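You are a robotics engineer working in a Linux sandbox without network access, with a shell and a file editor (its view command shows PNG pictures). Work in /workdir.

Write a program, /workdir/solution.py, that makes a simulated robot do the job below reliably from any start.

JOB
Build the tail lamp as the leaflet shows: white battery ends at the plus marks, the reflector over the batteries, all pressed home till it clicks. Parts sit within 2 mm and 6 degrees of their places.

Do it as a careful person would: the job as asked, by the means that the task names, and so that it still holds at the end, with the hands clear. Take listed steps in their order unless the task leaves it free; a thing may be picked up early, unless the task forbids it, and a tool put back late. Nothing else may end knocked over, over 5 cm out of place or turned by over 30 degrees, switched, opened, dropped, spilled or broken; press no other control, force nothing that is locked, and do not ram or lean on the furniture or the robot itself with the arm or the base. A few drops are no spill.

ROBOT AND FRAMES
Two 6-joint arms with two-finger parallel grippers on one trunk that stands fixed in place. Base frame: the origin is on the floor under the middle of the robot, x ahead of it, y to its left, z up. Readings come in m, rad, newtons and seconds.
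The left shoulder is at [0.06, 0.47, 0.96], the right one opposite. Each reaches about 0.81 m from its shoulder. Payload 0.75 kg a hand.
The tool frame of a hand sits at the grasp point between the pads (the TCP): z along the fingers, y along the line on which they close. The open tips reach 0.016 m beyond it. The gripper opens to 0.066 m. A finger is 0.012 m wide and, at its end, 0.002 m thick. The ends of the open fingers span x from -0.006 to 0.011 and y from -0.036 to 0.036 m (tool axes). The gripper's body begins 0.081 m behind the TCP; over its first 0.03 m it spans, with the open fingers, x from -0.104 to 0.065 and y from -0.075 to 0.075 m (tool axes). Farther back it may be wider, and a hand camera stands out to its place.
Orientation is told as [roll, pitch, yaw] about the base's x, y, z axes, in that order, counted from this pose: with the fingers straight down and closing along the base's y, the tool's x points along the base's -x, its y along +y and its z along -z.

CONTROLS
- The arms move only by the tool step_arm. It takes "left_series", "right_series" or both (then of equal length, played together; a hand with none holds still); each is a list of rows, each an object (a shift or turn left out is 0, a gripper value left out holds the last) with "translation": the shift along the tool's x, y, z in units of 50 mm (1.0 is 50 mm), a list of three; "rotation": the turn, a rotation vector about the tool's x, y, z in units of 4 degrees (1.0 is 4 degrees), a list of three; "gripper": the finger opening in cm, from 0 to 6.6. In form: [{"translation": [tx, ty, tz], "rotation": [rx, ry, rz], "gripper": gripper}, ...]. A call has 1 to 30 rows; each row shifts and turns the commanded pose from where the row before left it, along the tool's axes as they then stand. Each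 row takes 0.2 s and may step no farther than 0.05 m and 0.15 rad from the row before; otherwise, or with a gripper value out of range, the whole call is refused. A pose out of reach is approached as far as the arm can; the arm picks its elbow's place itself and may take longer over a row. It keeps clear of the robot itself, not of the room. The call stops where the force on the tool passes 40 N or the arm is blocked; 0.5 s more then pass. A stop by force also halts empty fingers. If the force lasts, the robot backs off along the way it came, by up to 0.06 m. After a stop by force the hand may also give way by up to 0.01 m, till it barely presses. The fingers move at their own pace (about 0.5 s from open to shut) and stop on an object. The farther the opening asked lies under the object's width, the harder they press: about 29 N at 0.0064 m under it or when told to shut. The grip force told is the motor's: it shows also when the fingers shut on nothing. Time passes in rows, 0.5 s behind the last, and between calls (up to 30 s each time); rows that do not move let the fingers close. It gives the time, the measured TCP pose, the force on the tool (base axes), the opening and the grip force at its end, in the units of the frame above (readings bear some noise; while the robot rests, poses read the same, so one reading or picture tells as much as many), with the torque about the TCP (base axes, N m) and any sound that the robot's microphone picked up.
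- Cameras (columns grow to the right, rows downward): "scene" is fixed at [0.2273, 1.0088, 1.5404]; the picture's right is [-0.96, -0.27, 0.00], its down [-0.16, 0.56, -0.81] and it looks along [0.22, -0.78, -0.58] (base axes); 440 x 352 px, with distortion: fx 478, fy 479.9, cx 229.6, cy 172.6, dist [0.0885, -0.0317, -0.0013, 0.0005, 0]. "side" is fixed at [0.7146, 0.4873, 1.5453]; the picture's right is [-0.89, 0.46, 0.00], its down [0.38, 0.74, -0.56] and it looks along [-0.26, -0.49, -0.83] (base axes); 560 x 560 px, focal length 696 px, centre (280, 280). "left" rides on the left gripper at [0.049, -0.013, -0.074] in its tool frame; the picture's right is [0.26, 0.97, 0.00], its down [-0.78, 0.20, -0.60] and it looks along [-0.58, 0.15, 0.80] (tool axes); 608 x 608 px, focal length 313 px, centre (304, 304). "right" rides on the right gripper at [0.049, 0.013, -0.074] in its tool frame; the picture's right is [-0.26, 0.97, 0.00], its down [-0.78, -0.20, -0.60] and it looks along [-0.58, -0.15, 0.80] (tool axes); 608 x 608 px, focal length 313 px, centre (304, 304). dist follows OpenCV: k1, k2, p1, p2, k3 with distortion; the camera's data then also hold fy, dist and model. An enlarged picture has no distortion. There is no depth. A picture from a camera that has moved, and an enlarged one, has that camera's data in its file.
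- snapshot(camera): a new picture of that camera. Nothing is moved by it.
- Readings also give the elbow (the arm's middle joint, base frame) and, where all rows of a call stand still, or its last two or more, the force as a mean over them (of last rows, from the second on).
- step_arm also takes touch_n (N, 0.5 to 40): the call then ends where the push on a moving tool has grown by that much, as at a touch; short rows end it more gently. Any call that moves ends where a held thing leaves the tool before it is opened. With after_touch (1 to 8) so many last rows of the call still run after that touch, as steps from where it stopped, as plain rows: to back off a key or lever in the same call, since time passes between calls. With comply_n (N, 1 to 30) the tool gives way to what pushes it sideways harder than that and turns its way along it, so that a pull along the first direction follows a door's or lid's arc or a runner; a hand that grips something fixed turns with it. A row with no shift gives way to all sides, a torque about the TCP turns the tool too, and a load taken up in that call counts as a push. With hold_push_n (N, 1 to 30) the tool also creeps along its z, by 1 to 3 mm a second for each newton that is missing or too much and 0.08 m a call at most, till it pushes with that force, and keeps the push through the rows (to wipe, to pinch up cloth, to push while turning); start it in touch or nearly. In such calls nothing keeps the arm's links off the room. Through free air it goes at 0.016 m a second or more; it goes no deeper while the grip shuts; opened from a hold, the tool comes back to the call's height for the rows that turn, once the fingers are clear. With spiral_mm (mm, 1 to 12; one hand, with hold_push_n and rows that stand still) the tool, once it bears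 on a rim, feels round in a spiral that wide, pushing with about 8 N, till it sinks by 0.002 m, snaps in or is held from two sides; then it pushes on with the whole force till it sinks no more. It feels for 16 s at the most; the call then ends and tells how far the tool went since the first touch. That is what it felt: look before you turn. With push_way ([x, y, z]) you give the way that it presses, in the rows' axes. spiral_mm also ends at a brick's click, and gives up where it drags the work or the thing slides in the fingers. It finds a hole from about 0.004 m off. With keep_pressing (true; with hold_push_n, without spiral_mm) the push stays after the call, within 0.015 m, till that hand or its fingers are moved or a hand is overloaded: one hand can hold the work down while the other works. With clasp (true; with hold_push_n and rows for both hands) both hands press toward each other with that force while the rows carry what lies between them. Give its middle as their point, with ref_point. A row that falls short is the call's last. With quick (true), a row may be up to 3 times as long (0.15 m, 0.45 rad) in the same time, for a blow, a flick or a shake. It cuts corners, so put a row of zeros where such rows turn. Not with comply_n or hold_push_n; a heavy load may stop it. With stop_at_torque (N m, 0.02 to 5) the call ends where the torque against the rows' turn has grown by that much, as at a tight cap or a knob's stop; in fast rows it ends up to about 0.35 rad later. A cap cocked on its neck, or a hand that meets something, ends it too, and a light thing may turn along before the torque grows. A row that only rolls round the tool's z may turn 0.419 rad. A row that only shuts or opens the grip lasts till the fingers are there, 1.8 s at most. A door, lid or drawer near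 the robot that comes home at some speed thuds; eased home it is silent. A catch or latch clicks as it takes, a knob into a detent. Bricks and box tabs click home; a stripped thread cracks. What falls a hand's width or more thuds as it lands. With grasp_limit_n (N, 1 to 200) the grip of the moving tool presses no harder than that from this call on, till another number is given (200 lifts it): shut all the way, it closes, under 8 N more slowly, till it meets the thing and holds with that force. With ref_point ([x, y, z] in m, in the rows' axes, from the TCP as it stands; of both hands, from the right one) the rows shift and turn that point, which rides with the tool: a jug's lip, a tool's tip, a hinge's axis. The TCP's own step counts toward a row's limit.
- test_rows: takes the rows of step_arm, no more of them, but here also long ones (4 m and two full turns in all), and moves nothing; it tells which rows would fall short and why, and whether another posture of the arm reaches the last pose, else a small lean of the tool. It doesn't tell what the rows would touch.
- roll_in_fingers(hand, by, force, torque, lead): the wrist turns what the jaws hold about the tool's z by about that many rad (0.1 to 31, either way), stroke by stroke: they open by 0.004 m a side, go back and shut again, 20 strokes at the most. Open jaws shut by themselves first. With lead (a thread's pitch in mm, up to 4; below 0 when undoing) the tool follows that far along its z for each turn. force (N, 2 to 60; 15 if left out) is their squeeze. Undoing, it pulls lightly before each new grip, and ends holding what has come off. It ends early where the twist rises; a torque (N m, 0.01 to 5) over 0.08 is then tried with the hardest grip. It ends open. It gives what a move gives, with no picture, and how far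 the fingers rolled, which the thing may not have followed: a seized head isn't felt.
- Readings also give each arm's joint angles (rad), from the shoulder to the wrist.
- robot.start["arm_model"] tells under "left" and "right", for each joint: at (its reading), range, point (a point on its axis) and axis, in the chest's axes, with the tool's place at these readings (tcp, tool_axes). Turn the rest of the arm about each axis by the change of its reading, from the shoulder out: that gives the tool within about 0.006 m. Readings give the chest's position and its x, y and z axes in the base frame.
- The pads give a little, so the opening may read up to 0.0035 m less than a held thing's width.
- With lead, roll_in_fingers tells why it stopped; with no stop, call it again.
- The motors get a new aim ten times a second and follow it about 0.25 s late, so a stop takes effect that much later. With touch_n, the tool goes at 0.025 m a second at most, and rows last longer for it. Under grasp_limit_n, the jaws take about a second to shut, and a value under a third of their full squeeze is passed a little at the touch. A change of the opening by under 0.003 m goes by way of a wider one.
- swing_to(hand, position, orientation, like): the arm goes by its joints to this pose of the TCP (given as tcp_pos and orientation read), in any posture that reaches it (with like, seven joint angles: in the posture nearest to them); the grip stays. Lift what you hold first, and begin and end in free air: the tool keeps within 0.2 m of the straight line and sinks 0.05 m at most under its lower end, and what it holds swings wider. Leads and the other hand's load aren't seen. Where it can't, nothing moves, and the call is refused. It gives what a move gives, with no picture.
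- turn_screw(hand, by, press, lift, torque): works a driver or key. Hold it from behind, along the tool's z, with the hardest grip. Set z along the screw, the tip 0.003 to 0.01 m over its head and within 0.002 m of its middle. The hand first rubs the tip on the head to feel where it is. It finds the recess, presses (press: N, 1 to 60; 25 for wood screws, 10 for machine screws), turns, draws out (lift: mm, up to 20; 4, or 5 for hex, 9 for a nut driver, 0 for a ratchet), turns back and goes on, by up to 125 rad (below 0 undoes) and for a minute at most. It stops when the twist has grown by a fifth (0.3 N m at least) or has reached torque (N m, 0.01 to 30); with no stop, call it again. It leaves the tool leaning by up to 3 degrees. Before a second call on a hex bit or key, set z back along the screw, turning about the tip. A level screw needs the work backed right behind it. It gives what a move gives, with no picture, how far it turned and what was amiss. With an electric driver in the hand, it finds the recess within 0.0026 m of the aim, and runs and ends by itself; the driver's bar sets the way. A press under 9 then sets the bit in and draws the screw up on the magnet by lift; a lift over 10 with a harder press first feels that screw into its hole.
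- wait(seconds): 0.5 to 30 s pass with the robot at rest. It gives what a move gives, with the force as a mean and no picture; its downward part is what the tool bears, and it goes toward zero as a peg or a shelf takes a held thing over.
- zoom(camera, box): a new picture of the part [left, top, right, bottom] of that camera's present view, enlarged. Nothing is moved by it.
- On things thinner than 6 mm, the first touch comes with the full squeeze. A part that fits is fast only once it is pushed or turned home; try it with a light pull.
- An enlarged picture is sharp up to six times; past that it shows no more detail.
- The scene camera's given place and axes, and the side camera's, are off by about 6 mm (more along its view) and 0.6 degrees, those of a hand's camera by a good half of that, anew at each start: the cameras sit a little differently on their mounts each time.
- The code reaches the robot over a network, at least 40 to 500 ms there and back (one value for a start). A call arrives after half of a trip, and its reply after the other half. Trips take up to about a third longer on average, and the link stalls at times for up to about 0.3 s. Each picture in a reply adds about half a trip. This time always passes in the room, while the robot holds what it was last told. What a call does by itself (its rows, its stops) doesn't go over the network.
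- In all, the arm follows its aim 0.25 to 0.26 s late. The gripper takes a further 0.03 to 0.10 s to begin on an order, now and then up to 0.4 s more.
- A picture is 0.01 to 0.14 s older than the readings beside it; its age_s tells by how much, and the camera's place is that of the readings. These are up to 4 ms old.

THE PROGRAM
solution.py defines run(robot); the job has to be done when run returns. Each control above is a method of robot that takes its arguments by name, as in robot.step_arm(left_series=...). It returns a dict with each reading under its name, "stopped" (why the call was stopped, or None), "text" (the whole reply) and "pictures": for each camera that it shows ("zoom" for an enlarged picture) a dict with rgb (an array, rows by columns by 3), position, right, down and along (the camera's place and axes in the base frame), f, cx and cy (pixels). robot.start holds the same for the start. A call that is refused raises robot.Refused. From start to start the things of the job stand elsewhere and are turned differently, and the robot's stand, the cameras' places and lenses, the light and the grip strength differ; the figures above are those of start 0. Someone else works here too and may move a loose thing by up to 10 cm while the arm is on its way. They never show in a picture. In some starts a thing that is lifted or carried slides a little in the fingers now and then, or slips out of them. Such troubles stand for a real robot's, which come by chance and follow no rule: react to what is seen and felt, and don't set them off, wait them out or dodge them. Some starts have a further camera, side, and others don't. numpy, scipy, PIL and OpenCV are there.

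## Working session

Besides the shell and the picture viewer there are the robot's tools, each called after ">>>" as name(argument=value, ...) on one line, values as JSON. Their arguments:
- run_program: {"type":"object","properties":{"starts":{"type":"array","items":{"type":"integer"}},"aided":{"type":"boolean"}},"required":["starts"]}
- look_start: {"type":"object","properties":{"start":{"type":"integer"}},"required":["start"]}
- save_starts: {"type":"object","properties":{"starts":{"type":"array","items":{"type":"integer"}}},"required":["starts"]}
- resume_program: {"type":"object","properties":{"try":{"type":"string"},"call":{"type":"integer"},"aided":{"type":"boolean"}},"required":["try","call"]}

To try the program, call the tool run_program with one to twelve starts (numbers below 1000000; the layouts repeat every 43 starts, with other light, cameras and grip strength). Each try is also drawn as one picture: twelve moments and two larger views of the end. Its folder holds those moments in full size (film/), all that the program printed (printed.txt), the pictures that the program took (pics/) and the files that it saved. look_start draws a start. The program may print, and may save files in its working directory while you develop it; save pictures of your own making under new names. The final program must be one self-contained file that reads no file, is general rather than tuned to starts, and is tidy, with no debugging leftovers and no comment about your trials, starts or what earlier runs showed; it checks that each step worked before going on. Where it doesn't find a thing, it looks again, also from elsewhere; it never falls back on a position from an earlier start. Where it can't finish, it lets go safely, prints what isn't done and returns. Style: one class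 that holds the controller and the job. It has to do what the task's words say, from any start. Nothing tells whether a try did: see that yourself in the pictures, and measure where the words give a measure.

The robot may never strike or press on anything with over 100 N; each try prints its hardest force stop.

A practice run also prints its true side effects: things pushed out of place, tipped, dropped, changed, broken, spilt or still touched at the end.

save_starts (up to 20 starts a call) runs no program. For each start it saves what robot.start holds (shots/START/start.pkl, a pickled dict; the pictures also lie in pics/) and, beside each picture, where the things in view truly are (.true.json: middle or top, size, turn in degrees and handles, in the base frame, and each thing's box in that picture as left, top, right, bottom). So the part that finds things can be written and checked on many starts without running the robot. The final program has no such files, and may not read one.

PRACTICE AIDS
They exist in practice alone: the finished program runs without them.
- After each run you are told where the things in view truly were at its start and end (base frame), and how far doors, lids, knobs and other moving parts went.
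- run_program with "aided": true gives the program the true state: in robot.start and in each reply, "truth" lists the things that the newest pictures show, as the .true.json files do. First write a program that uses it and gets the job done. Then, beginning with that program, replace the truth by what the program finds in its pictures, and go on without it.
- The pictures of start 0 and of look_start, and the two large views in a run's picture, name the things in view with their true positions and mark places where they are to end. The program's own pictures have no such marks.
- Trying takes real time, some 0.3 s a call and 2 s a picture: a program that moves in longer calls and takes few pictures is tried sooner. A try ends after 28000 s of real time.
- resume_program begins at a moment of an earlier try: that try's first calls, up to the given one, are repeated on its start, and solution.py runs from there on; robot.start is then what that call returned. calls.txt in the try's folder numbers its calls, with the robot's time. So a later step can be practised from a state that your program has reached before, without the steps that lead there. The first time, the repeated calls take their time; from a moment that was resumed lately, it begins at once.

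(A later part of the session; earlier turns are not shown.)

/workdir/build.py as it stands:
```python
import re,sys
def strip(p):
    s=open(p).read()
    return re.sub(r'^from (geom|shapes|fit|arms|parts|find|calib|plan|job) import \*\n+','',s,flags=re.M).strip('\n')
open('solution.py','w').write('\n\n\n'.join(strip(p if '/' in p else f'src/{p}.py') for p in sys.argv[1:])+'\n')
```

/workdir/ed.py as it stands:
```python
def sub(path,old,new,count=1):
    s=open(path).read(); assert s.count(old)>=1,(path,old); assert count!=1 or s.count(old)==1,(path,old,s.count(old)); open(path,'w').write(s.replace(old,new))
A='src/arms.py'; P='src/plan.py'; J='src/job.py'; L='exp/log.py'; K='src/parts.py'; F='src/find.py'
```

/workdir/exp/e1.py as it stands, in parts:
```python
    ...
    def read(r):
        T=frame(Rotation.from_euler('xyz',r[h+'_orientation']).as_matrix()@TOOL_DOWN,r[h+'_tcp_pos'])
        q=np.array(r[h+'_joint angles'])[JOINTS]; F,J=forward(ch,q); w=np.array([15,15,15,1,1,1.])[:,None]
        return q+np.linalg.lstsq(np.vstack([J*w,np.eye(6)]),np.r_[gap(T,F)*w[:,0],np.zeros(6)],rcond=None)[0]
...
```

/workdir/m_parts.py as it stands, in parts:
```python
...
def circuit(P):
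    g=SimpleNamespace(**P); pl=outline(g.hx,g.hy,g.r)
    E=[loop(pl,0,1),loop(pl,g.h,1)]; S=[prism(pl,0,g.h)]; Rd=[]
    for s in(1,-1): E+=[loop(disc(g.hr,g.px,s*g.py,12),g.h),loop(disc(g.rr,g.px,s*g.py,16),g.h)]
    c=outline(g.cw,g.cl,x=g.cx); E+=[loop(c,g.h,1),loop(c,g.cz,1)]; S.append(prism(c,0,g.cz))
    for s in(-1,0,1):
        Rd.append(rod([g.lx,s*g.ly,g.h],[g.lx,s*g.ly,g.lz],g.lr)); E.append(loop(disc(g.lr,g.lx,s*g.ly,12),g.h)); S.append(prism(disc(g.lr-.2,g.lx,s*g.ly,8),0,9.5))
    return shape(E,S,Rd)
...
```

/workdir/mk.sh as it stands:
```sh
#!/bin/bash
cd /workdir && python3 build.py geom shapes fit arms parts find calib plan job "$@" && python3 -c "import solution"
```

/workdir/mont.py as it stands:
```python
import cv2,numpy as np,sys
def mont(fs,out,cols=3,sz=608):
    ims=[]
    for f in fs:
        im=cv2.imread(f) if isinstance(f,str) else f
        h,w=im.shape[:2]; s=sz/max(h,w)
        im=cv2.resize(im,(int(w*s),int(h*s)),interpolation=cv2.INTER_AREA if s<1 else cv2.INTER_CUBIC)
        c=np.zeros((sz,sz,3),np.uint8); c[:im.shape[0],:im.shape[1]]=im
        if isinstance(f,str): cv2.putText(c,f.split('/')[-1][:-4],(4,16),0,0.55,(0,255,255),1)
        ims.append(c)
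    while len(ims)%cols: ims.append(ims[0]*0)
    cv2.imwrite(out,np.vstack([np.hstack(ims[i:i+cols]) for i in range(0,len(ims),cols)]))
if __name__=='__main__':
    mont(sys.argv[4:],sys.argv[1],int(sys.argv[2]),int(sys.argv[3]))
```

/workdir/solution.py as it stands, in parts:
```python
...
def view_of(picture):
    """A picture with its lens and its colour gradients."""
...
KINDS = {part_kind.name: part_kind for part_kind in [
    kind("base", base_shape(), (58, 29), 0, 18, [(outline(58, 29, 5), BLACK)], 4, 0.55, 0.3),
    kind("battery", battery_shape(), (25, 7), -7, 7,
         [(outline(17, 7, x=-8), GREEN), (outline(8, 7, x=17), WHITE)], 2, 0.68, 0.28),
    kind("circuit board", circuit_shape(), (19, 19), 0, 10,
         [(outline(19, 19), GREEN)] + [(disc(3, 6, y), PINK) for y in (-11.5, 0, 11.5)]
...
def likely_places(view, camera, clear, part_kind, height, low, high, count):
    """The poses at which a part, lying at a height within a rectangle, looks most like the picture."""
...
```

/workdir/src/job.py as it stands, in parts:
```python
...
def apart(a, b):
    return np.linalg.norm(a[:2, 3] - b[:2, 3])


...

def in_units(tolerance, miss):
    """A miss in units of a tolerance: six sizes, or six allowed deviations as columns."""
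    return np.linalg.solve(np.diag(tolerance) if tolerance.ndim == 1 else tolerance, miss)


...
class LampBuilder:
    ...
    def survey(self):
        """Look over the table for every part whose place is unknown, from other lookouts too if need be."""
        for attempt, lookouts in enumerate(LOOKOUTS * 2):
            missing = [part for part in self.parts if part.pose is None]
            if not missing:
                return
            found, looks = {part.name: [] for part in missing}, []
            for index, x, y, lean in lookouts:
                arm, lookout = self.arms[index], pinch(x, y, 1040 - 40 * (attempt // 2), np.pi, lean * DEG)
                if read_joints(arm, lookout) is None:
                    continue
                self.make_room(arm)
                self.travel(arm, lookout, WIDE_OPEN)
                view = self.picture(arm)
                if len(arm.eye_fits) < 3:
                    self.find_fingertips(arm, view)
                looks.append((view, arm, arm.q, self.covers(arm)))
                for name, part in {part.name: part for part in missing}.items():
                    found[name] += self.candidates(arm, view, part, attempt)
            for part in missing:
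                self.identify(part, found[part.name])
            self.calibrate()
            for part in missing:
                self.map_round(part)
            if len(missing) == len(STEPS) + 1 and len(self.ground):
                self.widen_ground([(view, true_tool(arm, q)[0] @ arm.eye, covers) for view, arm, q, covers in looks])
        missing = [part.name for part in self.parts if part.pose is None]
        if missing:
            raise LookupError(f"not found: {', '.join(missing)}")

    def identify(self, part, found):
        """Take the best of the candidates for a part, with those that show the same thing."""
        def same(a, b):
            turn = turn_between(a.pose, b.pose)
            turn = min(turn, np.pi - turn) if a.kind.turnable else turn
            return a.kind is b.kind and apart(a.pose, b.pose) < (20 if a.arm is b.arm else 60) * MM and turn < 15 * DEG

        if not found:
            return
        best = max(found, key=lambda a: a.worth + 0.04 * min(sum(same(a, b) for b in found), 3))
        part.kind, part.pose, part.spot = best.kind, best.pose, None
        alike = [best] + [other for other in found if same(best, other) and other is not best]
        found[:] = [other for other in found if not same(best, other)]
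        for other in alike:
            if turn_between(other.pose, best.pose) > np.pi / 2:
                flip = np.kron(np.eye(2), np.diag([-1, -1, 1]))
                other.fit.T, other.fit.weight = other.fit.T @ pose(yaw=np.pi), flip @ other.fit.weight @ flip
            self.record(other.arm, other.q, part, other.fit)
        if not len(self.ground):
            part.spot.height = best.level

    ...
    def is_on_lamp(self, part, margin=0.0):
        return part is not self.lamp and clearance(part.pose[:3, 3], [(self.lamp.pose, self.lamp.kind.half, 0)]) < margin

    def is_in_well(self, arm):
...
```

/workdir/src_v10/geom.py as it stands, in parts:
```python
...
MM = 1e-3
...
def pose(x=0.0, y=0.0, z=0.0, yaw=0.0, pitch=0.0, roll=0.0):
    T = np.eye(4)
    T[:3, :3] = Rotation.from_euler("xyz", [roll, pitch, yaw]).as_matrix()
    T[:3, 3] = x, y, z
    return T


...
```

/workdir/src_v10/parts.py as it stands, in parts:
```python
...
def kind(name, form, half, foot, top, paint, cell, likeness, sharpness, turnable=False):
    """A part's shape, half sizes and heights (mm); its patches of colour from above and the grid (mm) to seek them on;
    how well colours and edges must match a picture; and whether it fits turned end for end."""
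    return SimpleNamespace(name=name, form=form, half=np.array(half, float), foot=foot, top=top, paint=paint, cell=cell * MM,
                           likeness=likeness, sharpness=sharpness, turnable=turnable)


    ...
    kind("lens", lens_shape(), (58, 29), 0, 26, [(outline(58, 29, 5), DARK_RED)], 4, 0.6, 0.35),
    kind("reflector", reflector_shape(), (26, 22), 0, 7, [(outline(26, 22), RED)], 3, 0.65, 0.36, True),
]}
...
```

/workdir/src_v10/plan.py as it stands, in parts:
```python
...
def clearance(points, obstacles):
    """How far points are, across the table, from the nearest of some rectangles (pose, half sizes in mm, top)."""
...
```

>>> resume_program(try="035_start116", call=244)

```text
start 116: the program ran to its end; ended at 637 s after 85 calls; force stops 0; side effects: none; picture: runs/036_start116/film.png
truly, at the start (base frame, m): lamp base middle [0.445, 0.015, 0.749], turned 176.0 degrees; mirror block middle [0.328, 0.04, 0.745], turned 38.0 degrees; white seal middle [0.518, 0.173, 0.759], turned -109.0 degrees; green battery middle [0.405, -0.106, 0.757], turned -117.0 degrees; green battery middle [0.446, -0.126, 0.757], turned 63.0 degrees; circuit board middle [0.45, 0.233, 0.763], turned -109.0 degrees; red lens middle [0.312, -0.095, 0.753], turned 90.0 degrees; red reflector middle [0.429, 0.172, 0.761], turned -109.0 degrees; ribbed board middle [0.426, -0.116, 0.748], turned -117.0 degrees; ribbed board middle [0.484, 0.185, 0.749], turned -109.0 degrees; dome nut middle [0.526, 0.383, 0.756], turned -90.0 degrees; leaflet middle [0.736, 0.069, 0.873], turned -81.0 degrees; pedal end plate middle [0.576, 0.415, 0.759], turned -90.0 degrees; amber reflector middle [0.63, 0.383, 0.78], turned 0.0 degrees
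truly, at the end (base frame, m): lamp base middle [0.415, 0.036, 0.749], turned 80.0 degrees; mirror block middle [0.422, 0.07, 0.759], turned 80.0 degrees; white seal middle [0.416, 0.036, 0.746], turned -100.0 degrees; green battery middle [0.399, 0.015, 0.754], turned 80.0 degrees; green battery middle [0.424, 0.011, 0.754], turned 81.0 degrees; circuit board middle [0.421, 0.064, 0.757], turned 79.0 degrees; red lens middle [0.312, -0.095, 0.753], turned 90.0 degrees; red reflector middle [0.429, 0.172, 0.761], turned -109.0 degrees; ribbed board middle [0.426, -0.116, 0.748], turned -117.0 degrees; ribbed board middle [0.484, 0.185, 0.749], turned -109.0 degrees; leaflet middle [0.736, 0.069, 0.873], turned -81.0 degrees; dome nut middle [0.526, 0.383, 0.756], turned -90.0 degrees; amber reflector middle [0.63, 0.383, 0.78], turned 0.0 degrees; pedal end plate middle [0.576, 0.415, 0.759], turned -90.0 degrees; dome nut middle [0.526, 0.447, 0.756], turned -90.0 degrees; peg board middle [0.608, 0.415, 0.752], turned -90.0 degrees
```

```bash
cd /workdir; R=runs/036_start116; grep -v " cand \| tip \| eye " $R/log.txt | cut -c1-200 | head -60; P=($(ls $R/pics/*.png)); echo ${P[@]:0:6}; python3 mont.py v/a.png 3 500 ${P[@]:0:6}
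```

```text
   3      shove [  0  22   0 -22   0   0] from [-0.9 -5.3 39.7] to [-2.  -5.5 41.1]
  35 SURVEY base(402 32 740.0 81°) seal(399 32 751.9 84°) lens(308 -92 739.0 91°) reflector(420 178 757.1 72°) table 739.4 clock 523.3
  35 MOVE seal left x0 yaw0 lean8 heel0 w58 from (399 32 751.9 84°) to None clock 523.3
  38   sight base far True 0.40/1308[ 3.4 -2.1 -0.2  0.1  0.5  0.2] 0.40/1308[ 1.3  2.9 -0.2 -0.   0.7  6.5] (403 32 741.1 81°)
  40   sight seal far True 0.65/598[ 0.1 -0.9 -0.8  0.3  0.1  0.1] 0.61/598[-1.  -0.2  0.1 -2.4 -2.2 -1.3] 0.65/598[ 0. -0.  0.  0. -0. -0.] (401 31 751.9 84°)
  41   seat_seen 0.38/1003[-0.4  0.2  0.3  0.   0.3 -0.2] 0.76/199[-0.2 -1.7 -0.1  0.5 -2.6  2.7] 0.75/237[-0.3 -1.7 -2.2  2.2 -2.5  2.7] 0.73/469[-1.   1.9  0.2 -4.8 -3.   2.5] OFF None
  43   sight seal near True 0.10/609[ 0.6  0.3  0.8 -1.  -0.4  0.2] 0.29/580[ 1.7  0.7  3.8 -1.4  1.8 -0.6] 0.50/582[-0.2 -0.2  2.2 -3.6 -4.  -0.9] (401 32 751.7 84°)
  45    home True 2 [ 0.2  0.2 -0.7 -0.2 -0.1 -0. ] q3 1.21
  48    home True 2 [ 0.3  0.8 -1.3  0.4  0.4  0.3] q3 1.21
  49    grip 0.0 -> 56.9
  51   held 0.59/570[ 0.   0.1 -0.1  0.3 -0.   0. ] width 56.9
  51   holds_fast False 
  53   cmp 0.61/569[-0.  0.  0.  0. -0. -0.] 0.39/1115[ 0.7 -2.1 -0.4  0.1 -0.1  0.5] REL [-1.7  0.3 21.3 -0.4  0.1 -0.8]
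  53    best_push -1 0.40 x-76 yaw0 lean18 heel0 w16
  53    best_push 1 -0.02 x76 yaw0 lean-4 heel0 w16
  55    home True 1 [ 1.   0.7 -1.4 -0.1  0.1 -0. ] q3 1.11
  56   cmp 0.65/569[ 0.  -0.   0.   0.  -0.1  0. ] 0.38/933[ 0.1  0.1  0.3  0.1  0.1 -0.1] REL [-4.3 -1.7 12.3  0.1 -0.2  0.1]
  57       rel [-2.4  0.5  5.7  0.7 -0.8  0.1] F [-7.   9.   3.8] want [ 0.  13.7  0.   0.   0.   0. ] got [ 0.2 12.9 -2.7 -1.   5.4 -0.4]
  57   lowered [-2.4  0.5  5.7]
  59    grip 64.0 -> 63.5
  60    home True 1 [  0.7  -1.8  -0.3 178.6  -0.1  -9.7] q3 1.10
  61      shove [  0.7   7.2   0.7 -10.8   0.7  -4.8] from [-0.7  1.8  7.3] to [-2.8 -3.   9.7]
  62    best_push -1.0 0.61 x-76 yaw0 lean18 heel0 w16
  66   PUSH True -1.0
  69   seat_seen 0.45/1095[-0.3  0.3  0.4 -0.2 -0.2 -0.2] 0.45/180[ 0.3  0.   1.1 -0.3  1.   0.4] 0.75/290[-0.6 -0.3  0.9 -0.2 -2.8 -0. ] 0.71/388[ 3.  -0.4 -0.4  3.9 -2.6  0.1] OFF None
  72    home True 1 [-0.8 -1.4  2.   0.1  0.4 -0.4] q3 1.14
  73    best_push -1.0 0.45 x-76 yaw0 lean18 heel0 w16
  77    home True 1 [-0.3 -0.1 -0.8 -0.1  0.2  0. ] q3 0.92
  78   PUSH True -1.0
  81   shows_seal True
  81   seat_seen 0.47/1142[ 1.3  0.2  0.1  0.1  0.1 -0.1] 0.71/225[ 0.7 -0.2  0.9 -0.2  0.4  0. ] 0.70/227[ 0.7 -0.2 -2.   0.1  0.3  0. ] 0.68/374[ 0.7 -0.3 -3.8  3.3  0.4  0. ] 0.63/225[ 0.7 -0.3  0.
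  83  FIT_IN None seated True clock 636.9
runs/036_start116/pics/285_left.png runs/036_start116/pics/286_right.png runs/036_start116/pics/291_left.png runs/036_start116/pics/293_left.png runs/036_start116/pics/296_left.png runs/036_start116/pics/297_zoom.png
```

View /workdir/v/a.png

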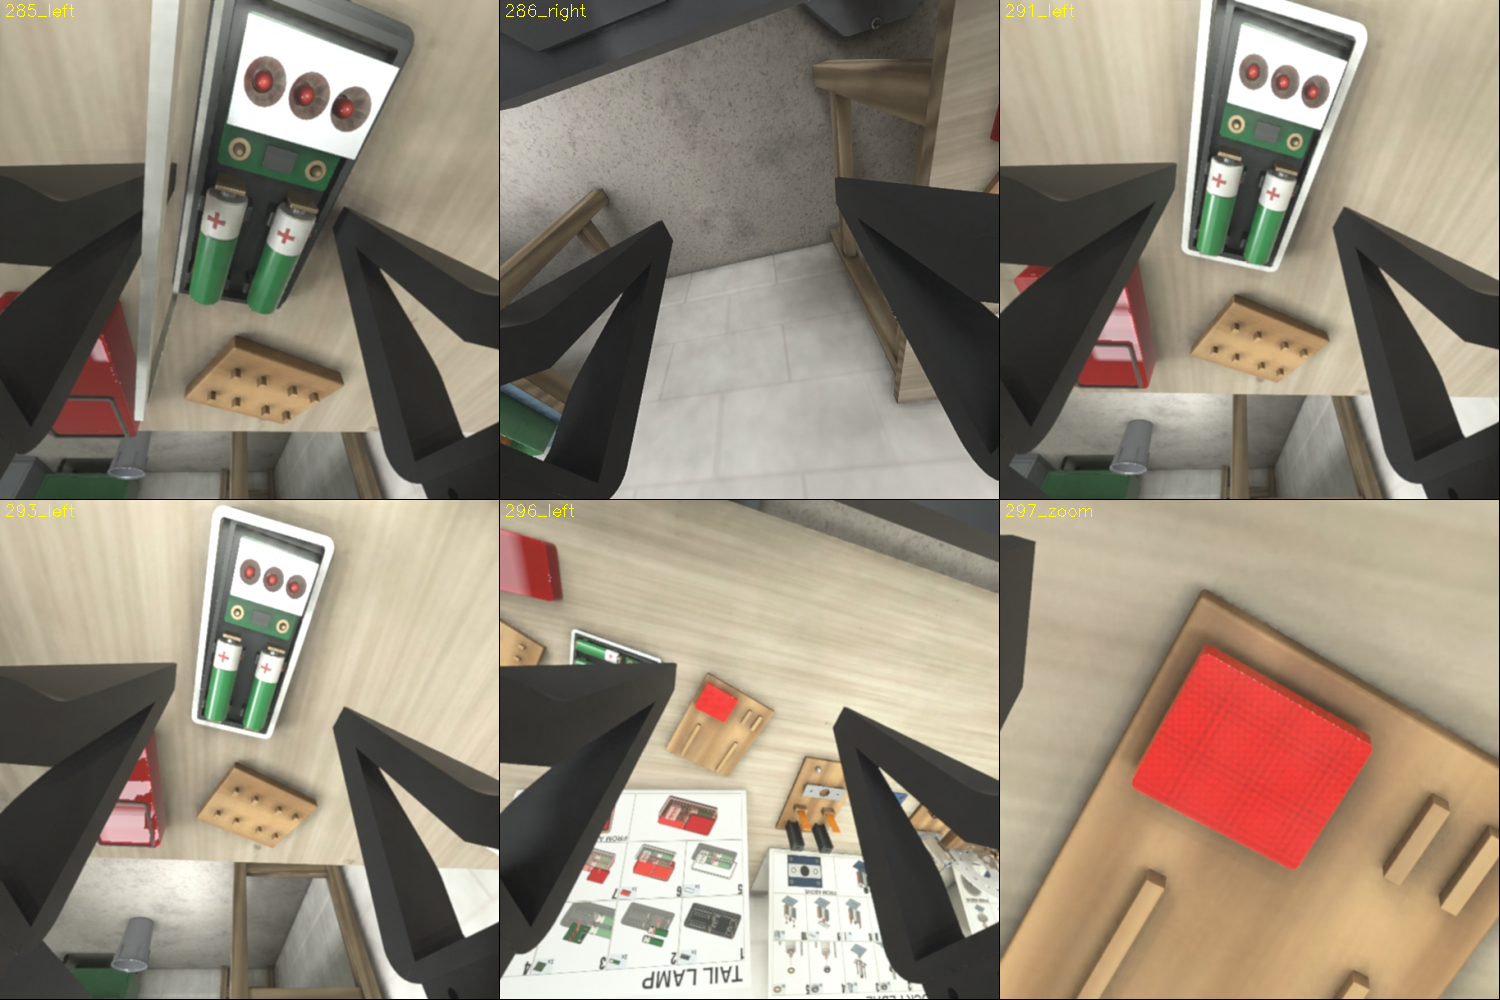

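```bash
cd /workdir; ./mk.sh; cp -r src src_v11; wc -l solution.py; python3 - <<'E'
import ast,re,collections
s=open('solution.py').read(); t=ast.parse(s)
words=collections.Counter(re.findall(r'[A-Za-z_]\w*',s))
for n in ast.walk(t):
    if isinstance(n,(ast.FunctionDef,ast.ClassDef)) and words[n.name]<2: print('unused def',n.name)
    if isinstance(n,ast.FunctionDef):
        loads={x.id for x in ast.walk(n) if isinstance(x,ast.Name) and isinstance(x.ctx,ast.Load)}
        for a in n.args.args:
            if a.arg not in loads and a.arg!='self': print('unused arg',n.name,a.arg)
        for x in ast.walk(n):
            if isinstance(x,ast.Name) and isinstance(x.ctx,ast.Store) and x.id not in loads and x.id!='_': print('unused var',n.name,x.id)
for n in t.body:
    if isinstance(n,ast.Assign):
        for x in ast.walk(n):
            if isinstance(x,ast.Name) and isinstance(x.ctx,ast.Store) and words[x.id]<2: print('unused const',x.id)
    if isinstance(n,(ast.Import,ast.ImportFrom)):
        for a in n.names:
            if words[(a.asname or a.name).split('.')[0]]<2: print('unused import',a.name)
print('classes',[n.name for n in ast.walk(t) if isinstance(n,ast.ClassDef)],'max line',max(map(len,s.splitlines())))
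E
grep -n "open(\|print(\|truth\|pickle\|imwrite" solution.py; sed -n 1,30p solution.py; sed -n '/the arms/,/lamp.s parts/p' solution.py | head -100; cat src/calib.py
```

```text
1982 solution.py
unused def run
unused def __init__
classes ['LampBuilder'] max line 141
1945:            print(f"Trouble: {trouble}.")
1973:            print(f"Giving up: {trouble}.")
1978:        print(f"Not done: {', '.join(step.name for step in self.steps)}." if self.steps else "The lamp is built.")
from itertools import product
from types import SimpleNamespace

import cv2
import numpy as np
from scipy import fft
from scipy.spatial import ConvexHull
from scipy.spatial.transform import Rotation

MM = 1e-3
DEG = np.pi / 180
UP = np.array([0.0, 0.0, 1.0])


# ---------------------------------------------------------------- poses

def pose(x=0.0, y=0.0, z=0.0, yaw=0.0, pitch=0.0, roll=0.0):
    T = np.eye(4)
    T[:3, :3] = Rotation.from_euler("xyz", [roll, pitch, yaw]).as_matrix()
    T[:3, 3] = x, y, z
    return T


def shift(x=0.0, y=0.0, z=0.0):
    """A shift given in mm."""
    return pose(x * MM, y * MM, z * MM)


def frame(axes, origin):
    T = np.eye(4)
TRUNK_EDGE = np.array([0.17, 0.0, -0.118])  # the top front edge of the plate that bears the arms, in the chest's frame


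def chain_of(model, chest):
    """An arm's joint axes and its tool's pose at known joint angles, in the base frame."""
    points = carry(chest, np.array(model["point"])[JOINTS])
    home = chest @ frame(np.array(model["tool_axes"]).T, model["tcp"])
    upper, fore = points[2] - points[1], points[4] - points[2]
    return SimpleNamespace(
        at=np.array(model["at"])[JOINTS], limits=np.array(model["range"])[JOINTS], points=points,
        axes=unit(np.array(model["axis"])[JOINTS]) @ chest[:3, :3].T, home=home, shoulder=points[1],
        trunk=carry(chest, TRUNK_EDGE), wrist=carry(inv(home), points[4]), lengths=np.linalg.norm([upper, fore], axis=1))


def dot(a, b):
    return (a * b).sum(-1)


def spun(vector, axis, angle):
    along, angle = axis * dot(axis, vector)[..., None], np.asarray(angle)[..., None]
    return along + (vector - along) * np.cos(angle) + np.cross(axis, vector) * np.sin(angle)


def angle_about(axis, a, b):
    return np.arctan2(dot(axis, np.cross(a, b)), dot(a, b) - dot(axis, a) * dot(axis, b))


def forward(chain, q):
    """The tool's pose, and its shift and turn for each joint (base axes)."""
    R, t = np.eye(3), np.zeros(3)
    axes, points = np.zeros((6, 3)), np.zeros((6, 3))
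    for j in range(6):
        axes[j], points[j] = R @ chain.axes[j], R @ chain.points[j] + t
        R = R @ cv2.Rodrigues(chain.axes[j] * (q[j] - chain.at[j]))[0]
        t = points[j] - R @ chain.points[j]
    T = np.eye(4)
    T[:3, :3], T[:3, 3] = R @ chain.home[:3, :3], R @ chain.home[:3, 3] + t
    return T, np.vstack([np.cross(axes, T[:3, 3] - points).T, axes.T])


def trunk_room(chain, postures, points):
    """For each posture, how far points of the tool stay in front of the trunk's plate or above it."""
    points = carry(chain.home, points)
    for j in range(5, -1, -1):
        points = chain.points[j] + spun(points - chain.points[j], chain.axes[j], postures[:, j, None] - chain.at[j])
    return (points - chain.trunk)[..., ::2].max(2).min(1)


def gap(goal, T):
    """The shift and turn (base axes) from a pose to a goal."""
    return np.r_[goal[:3, 3] - T[:3, 3], Rotation.from_matrix(goal[:3, :3] @ T[:3, :3].T).as_rotvec()]


def wrist_of(chain, goal):
    return goal[..., :3, :3] @ chain.wrist + goal[..., :3, 3] - chain.shoulder


def inverse(chain, goal):
    """Joint angles with the elbow up for one pose of the tool or many. The elbow is straight where it falls short."""
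    axes, points, (a, b) = chain.axes, chain.points, chain.lengths
    upper, fore, wrist = points[2] - points[1], points[4] - points[2], wrist_of(chain, goal)

    def bent(joint, before, after, cosine):
        bend = angle_about(axes[joint], before, after)
        return np.sign(bend) * np.arccos(np.clip(cosine, -1, 1)) - bend

    swing = angle_about(axes[0], upper + fore, wrist)
    elbow = bent(2, upper, fore, (dot(wrist, wrist) - a * a - b * b) / (2 * a * b))
    lift = angle_about(axes[1], upper + spun(fore, axes[2], elbow), spun(wrist, axes[0], -swing))
    side, pointing = (spun(spun(goal[..., :3, :3] @ (axis @ chain.home[:3, :3]), axes[0], -swing), axes[1], -lift - elbow)
                      for axis in axes[4:])
    pitch = bent(4, axes[3], axes[5], dot(axes[3], pointing))
    turn = angle_about(axes[3], spun(axes[5], axes[4], pitch), pointing)
    roll = angle_about(axes[5], axes[4], spun(spun(side, axes[3], -turn), axes[4], -pitch))
    return wrap(chain.at + np.stack([swing, lift, elbow, turn, pitch, roll], -1))


def pinch(x=0.0, y=0.0, z=0.0, yaw=0.0, lean=0.0, heel=0.0):
    """The tool's pose with its fingertips at a point (mm) and the camera on the side that yaw gives.

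    A positive lean lowers the camera and moves it outward; a heel lowers one of the fingers."""
    return shift(x, y, z) @ pose(yaw=yaw) @ pose(roll=heel) @ pose(pitch=lean) @ pose(roll=np.pi) @ pose(*-TIP)


# ---------------------------------------------------------------- the lamp's parts and the fingers
# ---------------------------------------------------------------- what the pictures tell of the arms

ERROR_SIZES = np.r_[np.full(6, 0.04), 1e-4, 0.04, 0.04, 1e-4, 0.04, 1e-4, doubt(1, 1, 0.3, 0.3)]
SIGHTING_NOISE = doubt(0.5, 0.5, 0.25, 0.25)


def true_tool(arm, q):
    """The tool's pose for read joint angles, and how the joints' and the mount's errors move it."""
    offset, sag, mount = np.split(arm.errors, 3)
    load = forward(arm.chain, q)[1][2]
    T, moves = forward(arm.chain, q + offset + sag * load)
    return T @ untwist(mount), np.c_[moves, moves * load, np.kron(np.eye(2), T[:3, :3])]


def read_joints(arm, goal):
from find import *

# ---------------------------------------------------------------- what the pictures tell of the arms

ERROR_SIZES = np.r_[np.full(6, 0.04), 1e-4, 0.04, 0.04, 1e-4, 0.04, 1e-4, doubt(1, 1, 0.3, 0.3)]
SIGHTING_NOISE = doubt(0.5, 0.5, 0.25, 0.25)


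def true_tool(arm, q):
    """The tool's pose for read joint angles, and how the joints' and the mount's errors move it."""
    offset, sag, mount = np.split(arm.errors, 3)
    load = forward(arm.chain, q)[1][2]
    T, moves = forward(arm.chain, q + offset + sag * load)
    return T @ untwist(mount), np.c_[moves, moves * load, np.kron(np.eye(2), T[:3, :3])]


def read_joints(arm, goal):
    """The joint readings at which the tool truly has a pose, or None if there are none."""
    offset, sag, mount = np.split(arm.errors, 3)
    goal = goal @ inv(untwist(mount))
    q = inverse(arm.chain, goal)
    T, moves = forward(arm.chain, q)
    q = q + np.linalg.solve(moves.T @ moves + 1e-5 * np.eye(6), moves.T @ gap(goal, T))
    reached = np.linalg.norm(gap(goal, T)[:3]) < 2 * MM
    q = q - offset - sag * forward(arm.chain, q - offset)[1][2]
    low, high = arm.chain.limits.T
    return q if np.all((q > low + 0.06) & (q < high - 0.06)) and q[2] > STRAIGHT_ELBOW and reached else None


def adjust(arms, sightings, table):
    """Fit the arms' errors and the poses of the sighted things to all sightings. Returns the table's height."""
    spots = list({id(s.spot): s.spot for s in sightings}.values())
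    column = {id(spot): 37 + 6 * k for k, spot in enumerate(spots)}
    size = 37 + 6 * len(spots)
    for rounds in range(4):
        normal, pull = np.zeros((size, size)), np.zeros(size)

        def add(columns, slope, miss, weight):
            normal[np.ix_(columns, columns)] += slope.T @ weight @ slope
            pull[columns] -= slope.T @ weight @ miss

        for arm in arms:
            add(18 * arm.index + np.arange(18), np.eye(18), arm.errors, np.diag(ERROR_SIZES ** -2))
        add([36], np.eye(1), np.array([table - TABLE_GUESS]), np.eye(1) / (4 * MM) ** 2)
        for spot in spots:
            slope = np.c_[np.eye(6), -np.eye(6)[2]]
            miss = np.r_[0, 0, spot.pose[2, 3] - table - spot.height, spot.pose[2, 1], -spot.pose[2, 0], 0]
            odd = np.sum((miss / spot.slack) ** 2) / 100 * (rounds > 1)
            add(np.r_[column[id(spot)] + np.arange(6), 36], slope, miss, np.diag(spot.slack ** -2) / (1 + odd ** 2))
        for s in sightings:
            tool, moves = true_tool(s.arm, s.q)
            seen = tool @ s.arm.eye @ s.T
            moves[:3] += np.cross(moves[3:].T, seen[:3, 3] - tool[:3, 3]).T
            miss = twist(inv(s.spot.pose) @ seen)
            weight = s.weight @ np.linalg.inv(np.eye(6) + SIGHTING_NOISE[:, None] ** 2 * s.weight)
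            add(np.r_[18 * s.arm.index + np.arange(18), column[id(s.spot)] + np.arange(6)],
                np.c_[np.kron(np.eye(2), s.spot.pose[:3, :3].T) @ moves, -np.eye(6)],
                miss, weight / (1 + miss @ weight @ miss / 20))
        step = np.linalg.solve(normal, pull)
        for arm in arms:
            arm.errors = arm.errors + step[18 * arm.index:18 * arm.index + 18]
        for spot in spots:
            spot.pose = spot.pose @ untwist(step[column[id(spot)]:][:6])
        table += step[36]
    return table
```

```bash
cd /workdir; for s in 111 113 115 117; do echo == $s; grep -B3 -A0 "Trouble" runs/035_start$s/log.txt | cut -c1-200; done
```

```text
== 111
 235 MOVE lens left x32 yaw0 lean40 heel0 w58 from (533 -46 737.7 114°) to (418 427 738.6 -40°) clock 560.2
 237   sight lens far False 0.02/603[-2.7  1.1  2.5 -0.3  0.4 -1.7] 0.02/689[-0.2  0.4 -0.8  0.5  0.2  4.4] (533 -46 737.7 114°)
 239   sight lens far False 0.01/580[-7.2  1.6  3.4  0.4  0.3  0.6] 0.01/584[-7.2  2.6 -2.3  0.  -0.6  2.1] (533 -46 737.7 114°)
Trouble: the lens is not where it was.
--
 306   sight base far True 0.56/1059[ 1.8 -0.4 -1.8 -0.8 -0.2  0. ] 0.24/1060[-5.8 -3.5 -8.3 -2.7 -1.2  1.8] (380 65 738.8 3°)
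 308   sight reflector far False 0.00/242[-0.6  4.   0.8 -0.1 -0.   0.3] 0.00/281[ 0.5  0.3  0.1 -0.1  0.1  0.3] (541 -69 758.8 -66°)
 310   sight reflector far False 0.00/242[ 0.5  1.4  0.5  0.  -0.   0.1] 0.00/282[ 1.   1.   0.9 -0.   0.   1.3] (541 -69 758.8 -66°)
Trouble: the reflector is not where it was.
== 113
  51 MOVE base right x-15 yaw180 lean16 heel0 w58 from (442 3 741.1 13°) to (355 6 740.9 0°) clock 58.1
  53   sight base far False 0.03/1530[-0.1  4.4 -3.2  0.2  0.3  1.3] 0.08/1643[ 2.9 -2.  -3.4 -0.6  0.1  4. ] (442 3 741.1 13°)
  55   sight base far False 0.03/1521[ 1.  -9.2  1.4 -0.2  0.   0.2] 0.05/1591[ 6.3  0.8  0.6  1.1 -1.  -0. ] (442 3 741.1 13°)
Trouble: the base is not where it was.
== 115
 237   held 0.53/597[-0.2 -0.   1.1  0.3 -0.2  0.4] width 56.9
      [call 238 heard None stopped stopped in row 16 (left hand): the held thing left the tool; the commanded pose is now the measured one ]
 238  FIT_IN raised seated False clock 538.6
Trouble: the seal is not in the fingers.
== 117
 242   held 0.52/639[ 0.2  0.   0.5 -0.1 -0.1  0. ] width 57.3
      [call 243 heard None stopped stopped in row 16 (right hand): the held thing left the tool; the commanded pose is now the measured one ]
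 243  FIT_IN raised seated False clock 473.0
Trouble: the lens is not in the fingers.
```

```bash
cd /workdir; awk '/SURVEY/{print; exit} /cand (reflector|lens)/' runs/035_start111/log.txt | cut -c1-330; cat > sc3.py <<'E'
import re,glob
import numpy as np
bad=0;n=0;near=[];fl=[]
for f in sorted(glob.glob('runs/0[23]*_start*/log.txt')):
    if int(f.split('/')[1][:3])<26: continue
    L=open(f).read().split('SURVEY')
    if len(L)<2: continue
    sv=L[1].split('\n')[0]
    m=re.search(r'lens\((-?\d+) (-?\d+).*reflector\((-?\d+) (-?\d+)',sv)
    if not m: continue
    lens=np.array(m.groups()[:2],float); ref=np.array(m.groups()[2:],float); n+=1
    d=np.linalg.norm(lens-ref); near.append((round(d),f.split('/')[1]))
    for x,y,w,s in re.findall(r'lens\((-?\d+) (-?\d+) [^)]*\)([\d.]+)/([\d.]+)',L[0]):
        p=np.array([x,y],float)
        if np.linalg.norm(p-lens)>60: fl.append((f.split('/')[1],w,s,round(np.linalg.norm(p-ref))))
print(n,sorted(near)[:8]); print(fl)
E
python3 sc3.py
```

```text
  21   cand lens 0.63/752 0.32/754 | lens(530 -49 737.4 112°)1.37/0.63
  29   cand lens 0.59/750 0.32/777 | lens(551 -84 743.8 112°)1.28/0.59
  31   cand reflector 0.36/282 0.44/282 | refl(556 -106 770.0 112°)1.18/0.44
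  38   cand lens 0.59/723 0.35/748 | lens(548 -81 740.1 111°)1.34/0.59
  40   cand reflector 0.47/283 0.39/237 | refl(559 -104 758.7 112°)1.19/0.47 refl(378 164 752.3 9°)1.08/0.39
  44   cand lens 0.61/723 0.34/720 | lens(546 -75 737.8 111°)1.41/0.61
  45   cand reflector 0.58/283 | refl(551 -98 762.9 111°)1.25/0.58
  45 SURVEY base(373 63 739.9 2°) battery(312 -71 758.3 -76°) battery(356 -61 757.8 104°) circuit board(344 288 757.7 -79°) mirror block(426 -58 740.0 169°) seal(433 271 758.2 101°) lens(532 -48 738.8 114°) reflector(540 -72 759.3 114°) table 740.2 clock 73.1
113 [(25, '035_start111'), (145, '030_start57'), (145, '034_start100'), (146, '026_start14'), (196, '026_start15'), (196, '028_start15'), (196, '030_start58'), (196, '034_start101')]
[('032_start71', '1.08', '0.44', 266), ('032_start71', '0.99', '0.38', 252), ('035_start114', '1.06', '0.42', 264), ('035_start114', '0.98', '0.37', 255)]
```

```bash
cd /workdir; R=runs/035_start111; P=($(ls $R/pics/*_left.png | head -4 | tail -3)); python3 mont.py v/a.png 3 500 ${P[@]}; sed -n '/Trouble: the reflector/,/MOVE/p' $R/log.txt | cut -c1-250; grep "cand\|eye" $R/log.txt | head -14 | cut -c1-150
```

```text
Trouble: the reflector is not where it was.
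 312    grip 73.9 -> 65.9
 313       tip [541.6 -67.8 893.5] F [ 2.3  3.4 -2.6]
 320   cand reflector 0.64/282 0.64/282 0.48/257 0.50/257 0.63/282 0.63/282 0.48/271 0.48/268 | refl(359 226 757.0 101°)1.36/0.64 refl(348 67 784.4 4°)1.14/0.50 refl(359 226 756.7 101°)1.34/0.63 refl(354 60 758.8 3°)1.09/0.48
 325   cand reflector 0.32/282 0.32/282 0.38/282 0.34/281 0.38/281 0.50/198 0.32/282 0.32/282 0.41/281 | refl(347 57 737.5 93°)1.06/0.50
 334   cand reflector 0.45/283 0.48/282 0.43/282 0.48/282 0.62/283 0.64/282 0.49/282 0.49/282 | refl(346 68 762.7 92°)1.09/0.48 refl(412 83 733.2 94°)1.09/0.48 refl(350 63 769.0 3°)1.27/0.64 refl(415 87 724.5 93°)1.09/0.49
 338   cand reflector 0.39/283 0.39/283 0.50/282 0.29/282 0.35/281 0.43/279 | refl(403 61 754.5 95°)1.16/0.50 refl(405 69 745.7 0°)1.06/0.43
 340 SURVEY reflector(359 226 756.7 101°) table 739.5 clock 811.0
 340 MOVE reflector left x0 yaw90 lean-0 heel0 w52 from (359 226 756.7 101°) to None clock 811.0
   3  eye left 0.58/446[ 2.7 -3.   1.9  0.2  0.1 -0.1]
   5   cand base 0.01/1712 0.01/1595 0.29/1360 0.29/1373 | 
   8   cand battery 0.56/162 0.49/176 0.34/164 | batt(309 -65 759.6 -78°)1.44/0.56 batt(353 -59 756.2 103°)1.36/0.49 batt(357 -76 753.1 -78°)1.05/0.34
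   9   cand circuit board 0.66/393 | circ(354 290 754.9 -81°)1.32/0.66
  10   cand mirror block 0.32/270 | 
  11   cand seal 0.71/703 | seal(441 270 759.5 99°)1.51/0.71
  13  eye left 0.61/446[ 2.7 -3.   1.9  0.2  0.1 -0.1]
  14   cand base 0.60/1279 0.32/1434 | base(375 65 737.5 1°)1.39/0.60
  15   cand circuit board 0.65/379 | circ(351 291 757.7 -81°)1.33/0.65
  16   cand mirror block 0.57/270 | mirr(422 -57 738.1 167°)1.38/0.57
  17   cand seal 0.68/674 | seal(439 271 760.8 99°)1.45/0.68
  19  eye left 0.61/446[ 2.7 -3.   1.9  0.2  0.1 -0.1]
  20   cand seal 0.69/674 | seal(441 273 760.3 99°)1.44/0.69
  21   cand lens 0.63/752 0.32/754 | lens(530 -49 737.4 112°)1.37/0.63
```

View /workdir/v/a.png

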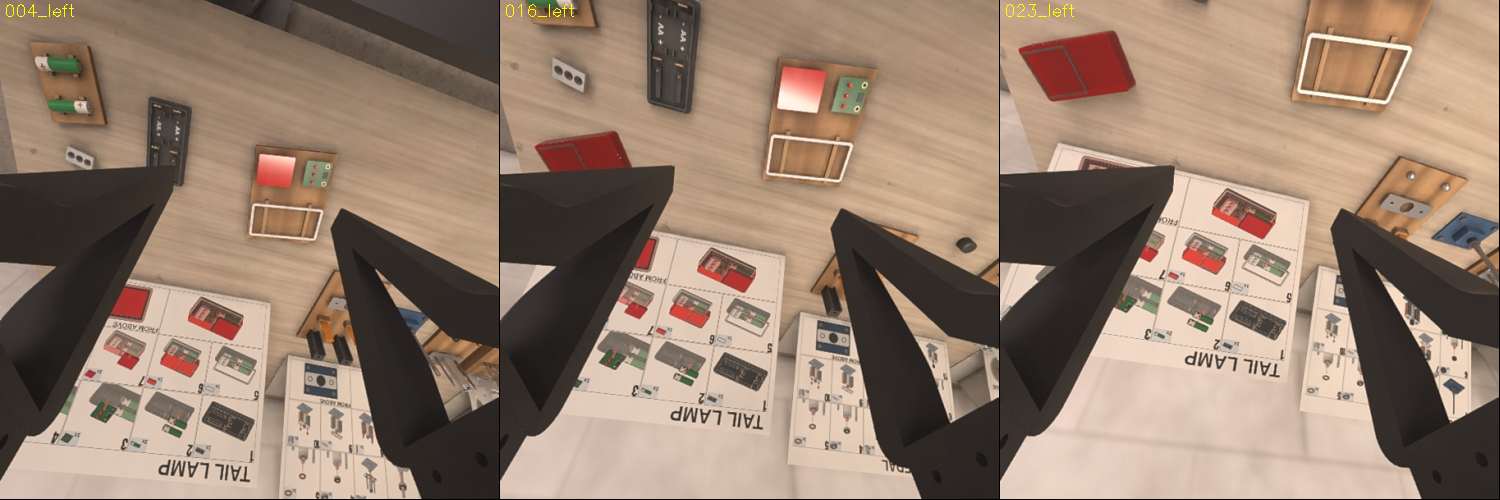

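```bash
cd /workdir; cat > t24.py <<'E'
import json,sys,glob
from solution import *
def load(p):
    d=json.load(open(p[:-4]+'.json')); d['rgb']=cv2.imread(p)[...,::-1].copy(); return view_of(d)
for p in sorted(glob.glob('runs/035_start111/pics/0[0-2]*_left.png'))[1:4]:
    v=load(p)
    print(p,[(round(float(l),2),(T[:2,3]*1000).round()) for l,T in likely_places(v,v.read,np.ones(v.size[::-1],np.float32),KINDS['reflector'],0.758,np.array([.1,-.4]),np.array([.59,.45]),3)])
E
python3 t24.py; cat > sc4.py <<'E'
import re,glob
import numpy as np
T=[];Fa=[]
for f in sorted(glob.glob('runs/0[23]*_start*/log.txt')):
    if int(f.split('/')[1][:3])<26 or 'start111' in f: continue
    L=open(f).read().split('SURVEY')
    if len(L)<2: continue
    m=re.search(r'lens\((-?\d+) (-?\d+).*reflector\((-?\d+) (-?\d+)',L[1].split('\n')[0])
    if not m: continue
    lens=np.array(m.groups()[:2],float); ref=np.array(m.groups()[2:],float); t=[]
    for x,y,w,s in re.findall(r'refl\((-?\d+) (-?\d+) [^)]*\)([\d.]+)/([\d.]+)',L[0]):
        p=np.array([x,y],float)
        if np.linalg.norm(p-ref)<65: t.append(float(w))
        elif np.linalg.norm(p-lens)>85: Fa.append((float(w),float(s),f.split('/')[1],p))
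    T.append((max(t+[0]),len(t),f.split('/')[1]))
print(sorted(T)[:10]); print(sorted(Fa,key=lambda a:-a[0])[:10])
E
python3 sc4.py
```

```text
runs/035_start111/pics/004_left.png [(0.62, array([368., 225.])), (0.28, array([332., -33.])), (0.28, array([281., -78.]))]
runs/035_start111/pics/016_left.png [(0.71, array([506., -18.])), (0.69, array([530., -78.])), (0.44, array([344., 228.]))]
runs/035_start111/pics/023_left.png [(0.64, array([536., -69.])), (0.61, array([509.,  -6.])), (0.21, array([443., 249.]))]
[(0, 0, '026_start0'), (0, 0, '026_start1'), (0, 0, '026_start13'), (0, 0, '026_start14'), (0, 0, '026_start15'), (0, 0, '026_start16'), (0, 0, '026_start17'), (0, 0, '026_start18'), (0, 0, '026_start19'), (0, 0, '026_start2')]
[(1.25, 0.55, '033_start97', array([583., -53.])), (1.23, 0.55, '031_start54', array([583., -53.]))]
```

```bash
cd /workdir; sed -i 's/print(sorted(T)\[:10\])/print(len([t for t in T if t[1]]),sorted(t for t in T if t[1])[:10])/' sc4.py; python3 sc4.py; awk '/SURVEY/{print; exit} /cand (reflector|lens)/' runs/033_start97/log.txt | cut -c1-330; grep -n "taken = " -A3 src/job.py
```

```text
84 [(1.32, 1, '034_start99'), (1.33, 1, '030_start63'), (1.36, 1, '034_start106'), (1.38, 1, '031_start68'), (1.39, 1, '029_start0'), (1.46, 1, '030_start59'), (1.47, 2, '033_start89'), (1.47, 2, '035_start110'), (1.48, 2, '029_start69'), (1.48, 2, '031_start67')]
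[(1.25, 0.55, '033_start97', array([583., -53.])), (1.23, 0.55, '031_start54', array([583., -53.]))]
   9   cand reflector 0.57/282 | refl(400 143 760.4 113°)1.48/0.57
  16   cand lens 0.29/751 0.32/751 | 
  17   cand reflector 0.63/280 | refl(397 147 756.5 113°)1.29/0.63
  30   cand lens 0.61/752 0.30/756 | lens(484 -214 738.4 124°)1.45/0.61
  32   cand reflector 0.68/282 0.54/282 | refl(370 123 746.8 115°)1.60/0.68 refl(493 -232 767.7 123°)1.25/0.54
  39   cand lens 0.64/728 0.32/746 | lens(482 -214 739.8 123°)1.51/0.64
  41   cand reflector 0.70/221 0.47/279 | refl(369 123 749.4 115°)1.46/0.70 refl(488 -226 779.8 30°)1.14/0.47
  45   cand lens 0.68/785 0.31/787 | lens(480 -215 740.7 123°)1.56/0.68
  47   cand reflector 0.55/236 0.58/282 | refl(583 -53 767.1 2°)1.25/0.55 refl(492 -234 765.5 123°)1.25/0.58
  47 SURVEY base(436 -0 739.3 -90°) battery(344 -161 757.3 -89°) battery(389 -160 756.8 91°) circuit board(350 201 756.8 -65°) mirror block(352 -9 739.2 77°) seal(440 205 758.2 115°) lens(491 -193 738.9 124°) reflector(377 143 756.9 115°) table 739.4 clock 59.8
385:                taken = any(other.pose is not None and apart(other.pose, place) < 12 * MM
386-                            for other in self.parts if other.name in (part.name, "lens"))
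387-                if likeness < sought.likeness - 0.1 * lenient or taken or self.is_seated(part, place):
388-                    continue
```

```bash
cd /workdir; python3 - <<'E'
from ed import *
sub(J,'''                taken = any(other.pose is not None and apart(other.pose, place) < 12 * MM
                            for other in self.parts if other.name in (part.name, "lens"))
''','''                taken = any(is_over(other, place, 3 * MM) for other in self.parts if other.name in (part.name, "lens"))
''')
sub(J,'''def in_units(tolerance, miss):
''','''def is_over(part, place, margin=0.0):
    return part.pose is not None and clearance(place[:3, 3], [(part.pose, part.kind.half, 0)]) < margin


def in_units(tolerance, miss):
''')
sub(J,'''        return part is not self.lamp and clearance(part.pose[:3, 3], [(self.lamp.pose, self.lamp.kind.half, 0)]) < margin
''','''        return part is not self.lamp and is_over(self.lamp, part.pose, margin)
''')
sub(J,'''                self.identify(part, found[part.name])
''','''                self.identify(part, self.true_reflectors(found) if part.name == "reflector" else found[part.name])
''')
sub(J,'''    def identify(self, part, found):
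''','''    def true_reflectors(self, found):
        """Sort out the lens's frame and other look-alikes of the reflector, which comes on one board with the circuit."""
        def near(thing, name, distance):
            return any(other.arm is thing.arm and apart(other.pose, thing.pose) < distance for other in found.get(name, []))

        things = [thing for thing in found["reflector"] if not near(thing, "lens", 45 * MM)]
        things = [thing for thing in things if not is_over(self.lamp, thing.pose) and thing.fit.score > 0.55] or things
        return [thing for thing in things if near(thing, "circuit board", 90 * MM)] or things

    def identify(self, part, found):
''')
sub(K,"RED)], 3, 0.65, 0.36, True)","RED)], 3, 0.56, 0.36, True)")
E
grep -n "is_on_lamp" src/job.py | cut -c1-170; grep -h "cand reflector" runs/028_start25/log.txt runs/034_start4/log.txt runs/034_start8/log.txt | tail -20 | cut -c1-260
```

```text
574:        if part.name == "lens" and self.is_on_lamp(part, 25 * MM):
602:            for _ in range(0 if self.is_on_lamp(part, 15 * MM) and step is self.steps[0] else 2):
657:                if part is self.lamp and self.steps[0].ring and self.handled and not self.is_on_lamp(self.parts[1], 25 * MM):
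673:        if self.is_on_lamp(part):
729:    def is_on_lamp(self, part, margin=0.0):
1077:            on_lamp = upright and self.is_on_lamp(part)
  16   cand reflector 0.61/283 0.36/241 0.36/283 | (725 227 758.2 75°)1.41 (685 33 746.8 171°)1.05 (722 28 751.0 171°)1.03
  26   cand reflector 0.61/283 0.50/282 | (725 229 756.2 75°)1.43 (534 -73 765.3 111°)1.18
  32   cand reflector 0.46/282 | (713 232 756.1 77°)1.26
  45   cand reflector 0.35/282 0.44/282 | (564 -109 760.9 113°)1.18
  54   cand reflector 0.45/283 | (557 -104 760.2 111°)1.17
  60   cand reflector 0.12/239 0.62/283 | (551 -99 763.3 111°)1.30
 389   cand reflector 0.66/282 0.52/251 0.51/283 0.66/282 0.44/282 0.50/283 | (360 224 757.9 101°)1.39 (371 56 783.8 -0°)1.13 (707 72 752.7 84°)1.08 (360 224 757.8 101°)1.38 (377 40 744.6 87°)1.03 (727 69 734.0 84°)1.05
 396   cand reflector 0.40/283 0.12/284 0.45/283 0.30/282 0.46/282 | (427 58 763.2 89°)1.09 (722 74 729.2 83°)1.11 (375 53 768.1 -1°)1.07
 400   cand reflector 0.54/170 0.56/169 | (443 56 743.3 88°)1.12 (444 54 738.0 88°)1.18
 408   cand reflector 0.43/282 0.24/284 0.23/284 0.24/284 0.58/239 | (367 57 762.3 177°)1.06 (376 55 763.8 178°)1.18
 412   cand reflector 0.35/282 0.32/283 | 
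  10   cand reflector 0.66/283 | refl(382 125 757.5 100°)1.59/0.66
  17   cand reflector 0.73/281 | refl(382 126 759.5 100°)1.51/0.73
  37   cand reflector 0.70/282 | refl(404 144 754.9 100°)1.49/0.70
  12   cand reflector 0.65/282 | refl(336 67 755.9 120°)1.58/0.65
  31   cand reflector 0.63/282 | refl(545 -73 770.7 43°)1.42/0.63
  39   cand reflector 0.61/283 | refl(538 -78 774.2 43°)1.33/0.61
```

```bash
cd /workdir; python3 - <<'E'
from ed import *
sub(J,'''        things = [thing for thing in things if not is_over(self.lamp, thing.pose) and thing.fit.score > 0.55] or things
''','')
E
./mk.sh; rm -rf src_v11; cp -r src src_v11; cp solution.py final_v11.py; md5sum solution.py; sed -n '/def candidates/,/def identify/p' solution.py
```

```text
8af274b48f23c105579436d523d7a6f2  solution.py
    def candidates(self, arm, view, part, attempt):
        """Things in a view that have a part's colours and, enlarged, its edges."""
        camera, covers, found = self.camera(arm), self.covers(arm), []
        clear, area, lenient = clear_of(view, covers), self.search_area(part, attempt), attempt > 0 or len(self.ground) > 0
        for sought, level in product(self.lies(part), self.levels(part)[:1 + lenient]):
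            for likeness, place in likely_places(view, camera, clear, sought, self.table + level, *area, 3):
                taken = any(is_over(other, place, 3 * MM) for other in self.parts if other.name in (part.name, "lens"))
                if likeness < sought.likeness - 0.1 * lenient or taken or self.is_seated(part, place):
                    continue
                guess = inv(camera) @ place
                close = self.picture(arm, carry(guess, corners(sought, 8)))
                ends = [guess, guess @ pose(yaw=np.pi)] if part.name in ("base", "lens") else [guess]
                fit = max((best_fit(close, sought.form, end, doubt(6, 10, 4, 6), covers, 5) for end in ends), key=merit)
                lie, fit = self.fit_fallen(close, camera, part, sought, guess, fit, covers)
                score = fit.score - 0.08 * sum(apart(miss, camera @ fit.T) < 20 * MM for miss in self.missed)
                if score > lie.sharpness and fit.count > 60 and not self.is_seated(part, camera @ fit.T):
                    found.append(SimpleNamespace(arm=arm, q=arm.q, fit=fit, pose=camera @ fit.T, kind=lie, level=level,
                                                 worth=score + likeness))
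        return found

    def is_seated(self, part, place):
        """Whether a place is that of a like part that already sits in the lamp."""
        return self.lamp.pose is not None and any(step.name == part.name and apart(self.lamp.pose @ step.seat, place) < 9 * MM
                                                  for step, _, _ in self.done)

    def survey(self):
        """Look over the table for every part whose place is unknown, from other lookouts too if need be."""
        for attempt, lookouts in enumerate(LOOKOUTS * 2):
            missing = [part for part in self.parts if part.pose is None]
            if not missing:
                return
            found, looks = {part.name: [] for part in missing}, []
            for index, x, y, lean in lookouts:
                arm, lookout = self.arms[index], pinch(x, y, 1040 - 40 * (attempt // 2), np.pi, lean * DEG)
                if read_joints(arm, lookout) is None:
                    continue
                self.make_room(arm)
                self.travel(arm, lookout, WIDE_OPEN)
                view = self.picture(arm)
                if len(arm.eye_fits) < 3:
                    self.find_fingertips(arm, view)
                looks.append((view, arm, arm.q, self.covers(arm)))
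                for name, part in {part.name: part for part in missing}.items():
                    found[name] += self.candidates(arm, view, part, attempt)
            for part in missing:
                self.identify(part, self.true_reflectors(found) if part.name == "reflector" else found[part.name])
            self.calibrate()
            for part in missing:
                self.map_round(part)
            if len(missing) == len(STEPS) + 1 and len(self.ground):
                self.widen_ground([(view, true_tool(arm, q)[0] @ arm.eye, covers) for view, arm, q, covers in looks])
        missing = [part.name for part in self.parts if part.pose is None]
        if missing:
            raise LookupError(f"not found: {', '.join(missing)}")

    def true_reflectors(self, found):
        """Sort out the lens's frame and other look-alikes of the reflector, which comes on one board with the circuit."""
        def near(thing, name, distance):
            return any(other.arm is thing.arm and apart(other.pose, thing.pose) < distance for other in found.get(name, []))

        things = [thing for thing in found["reflector"] if not near(thing, "lens", 45 * MM)]
        return [thing for thing in things if near(thing, "circuit board", 90 * MM)] or things

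    def identify(self, part, found):
```

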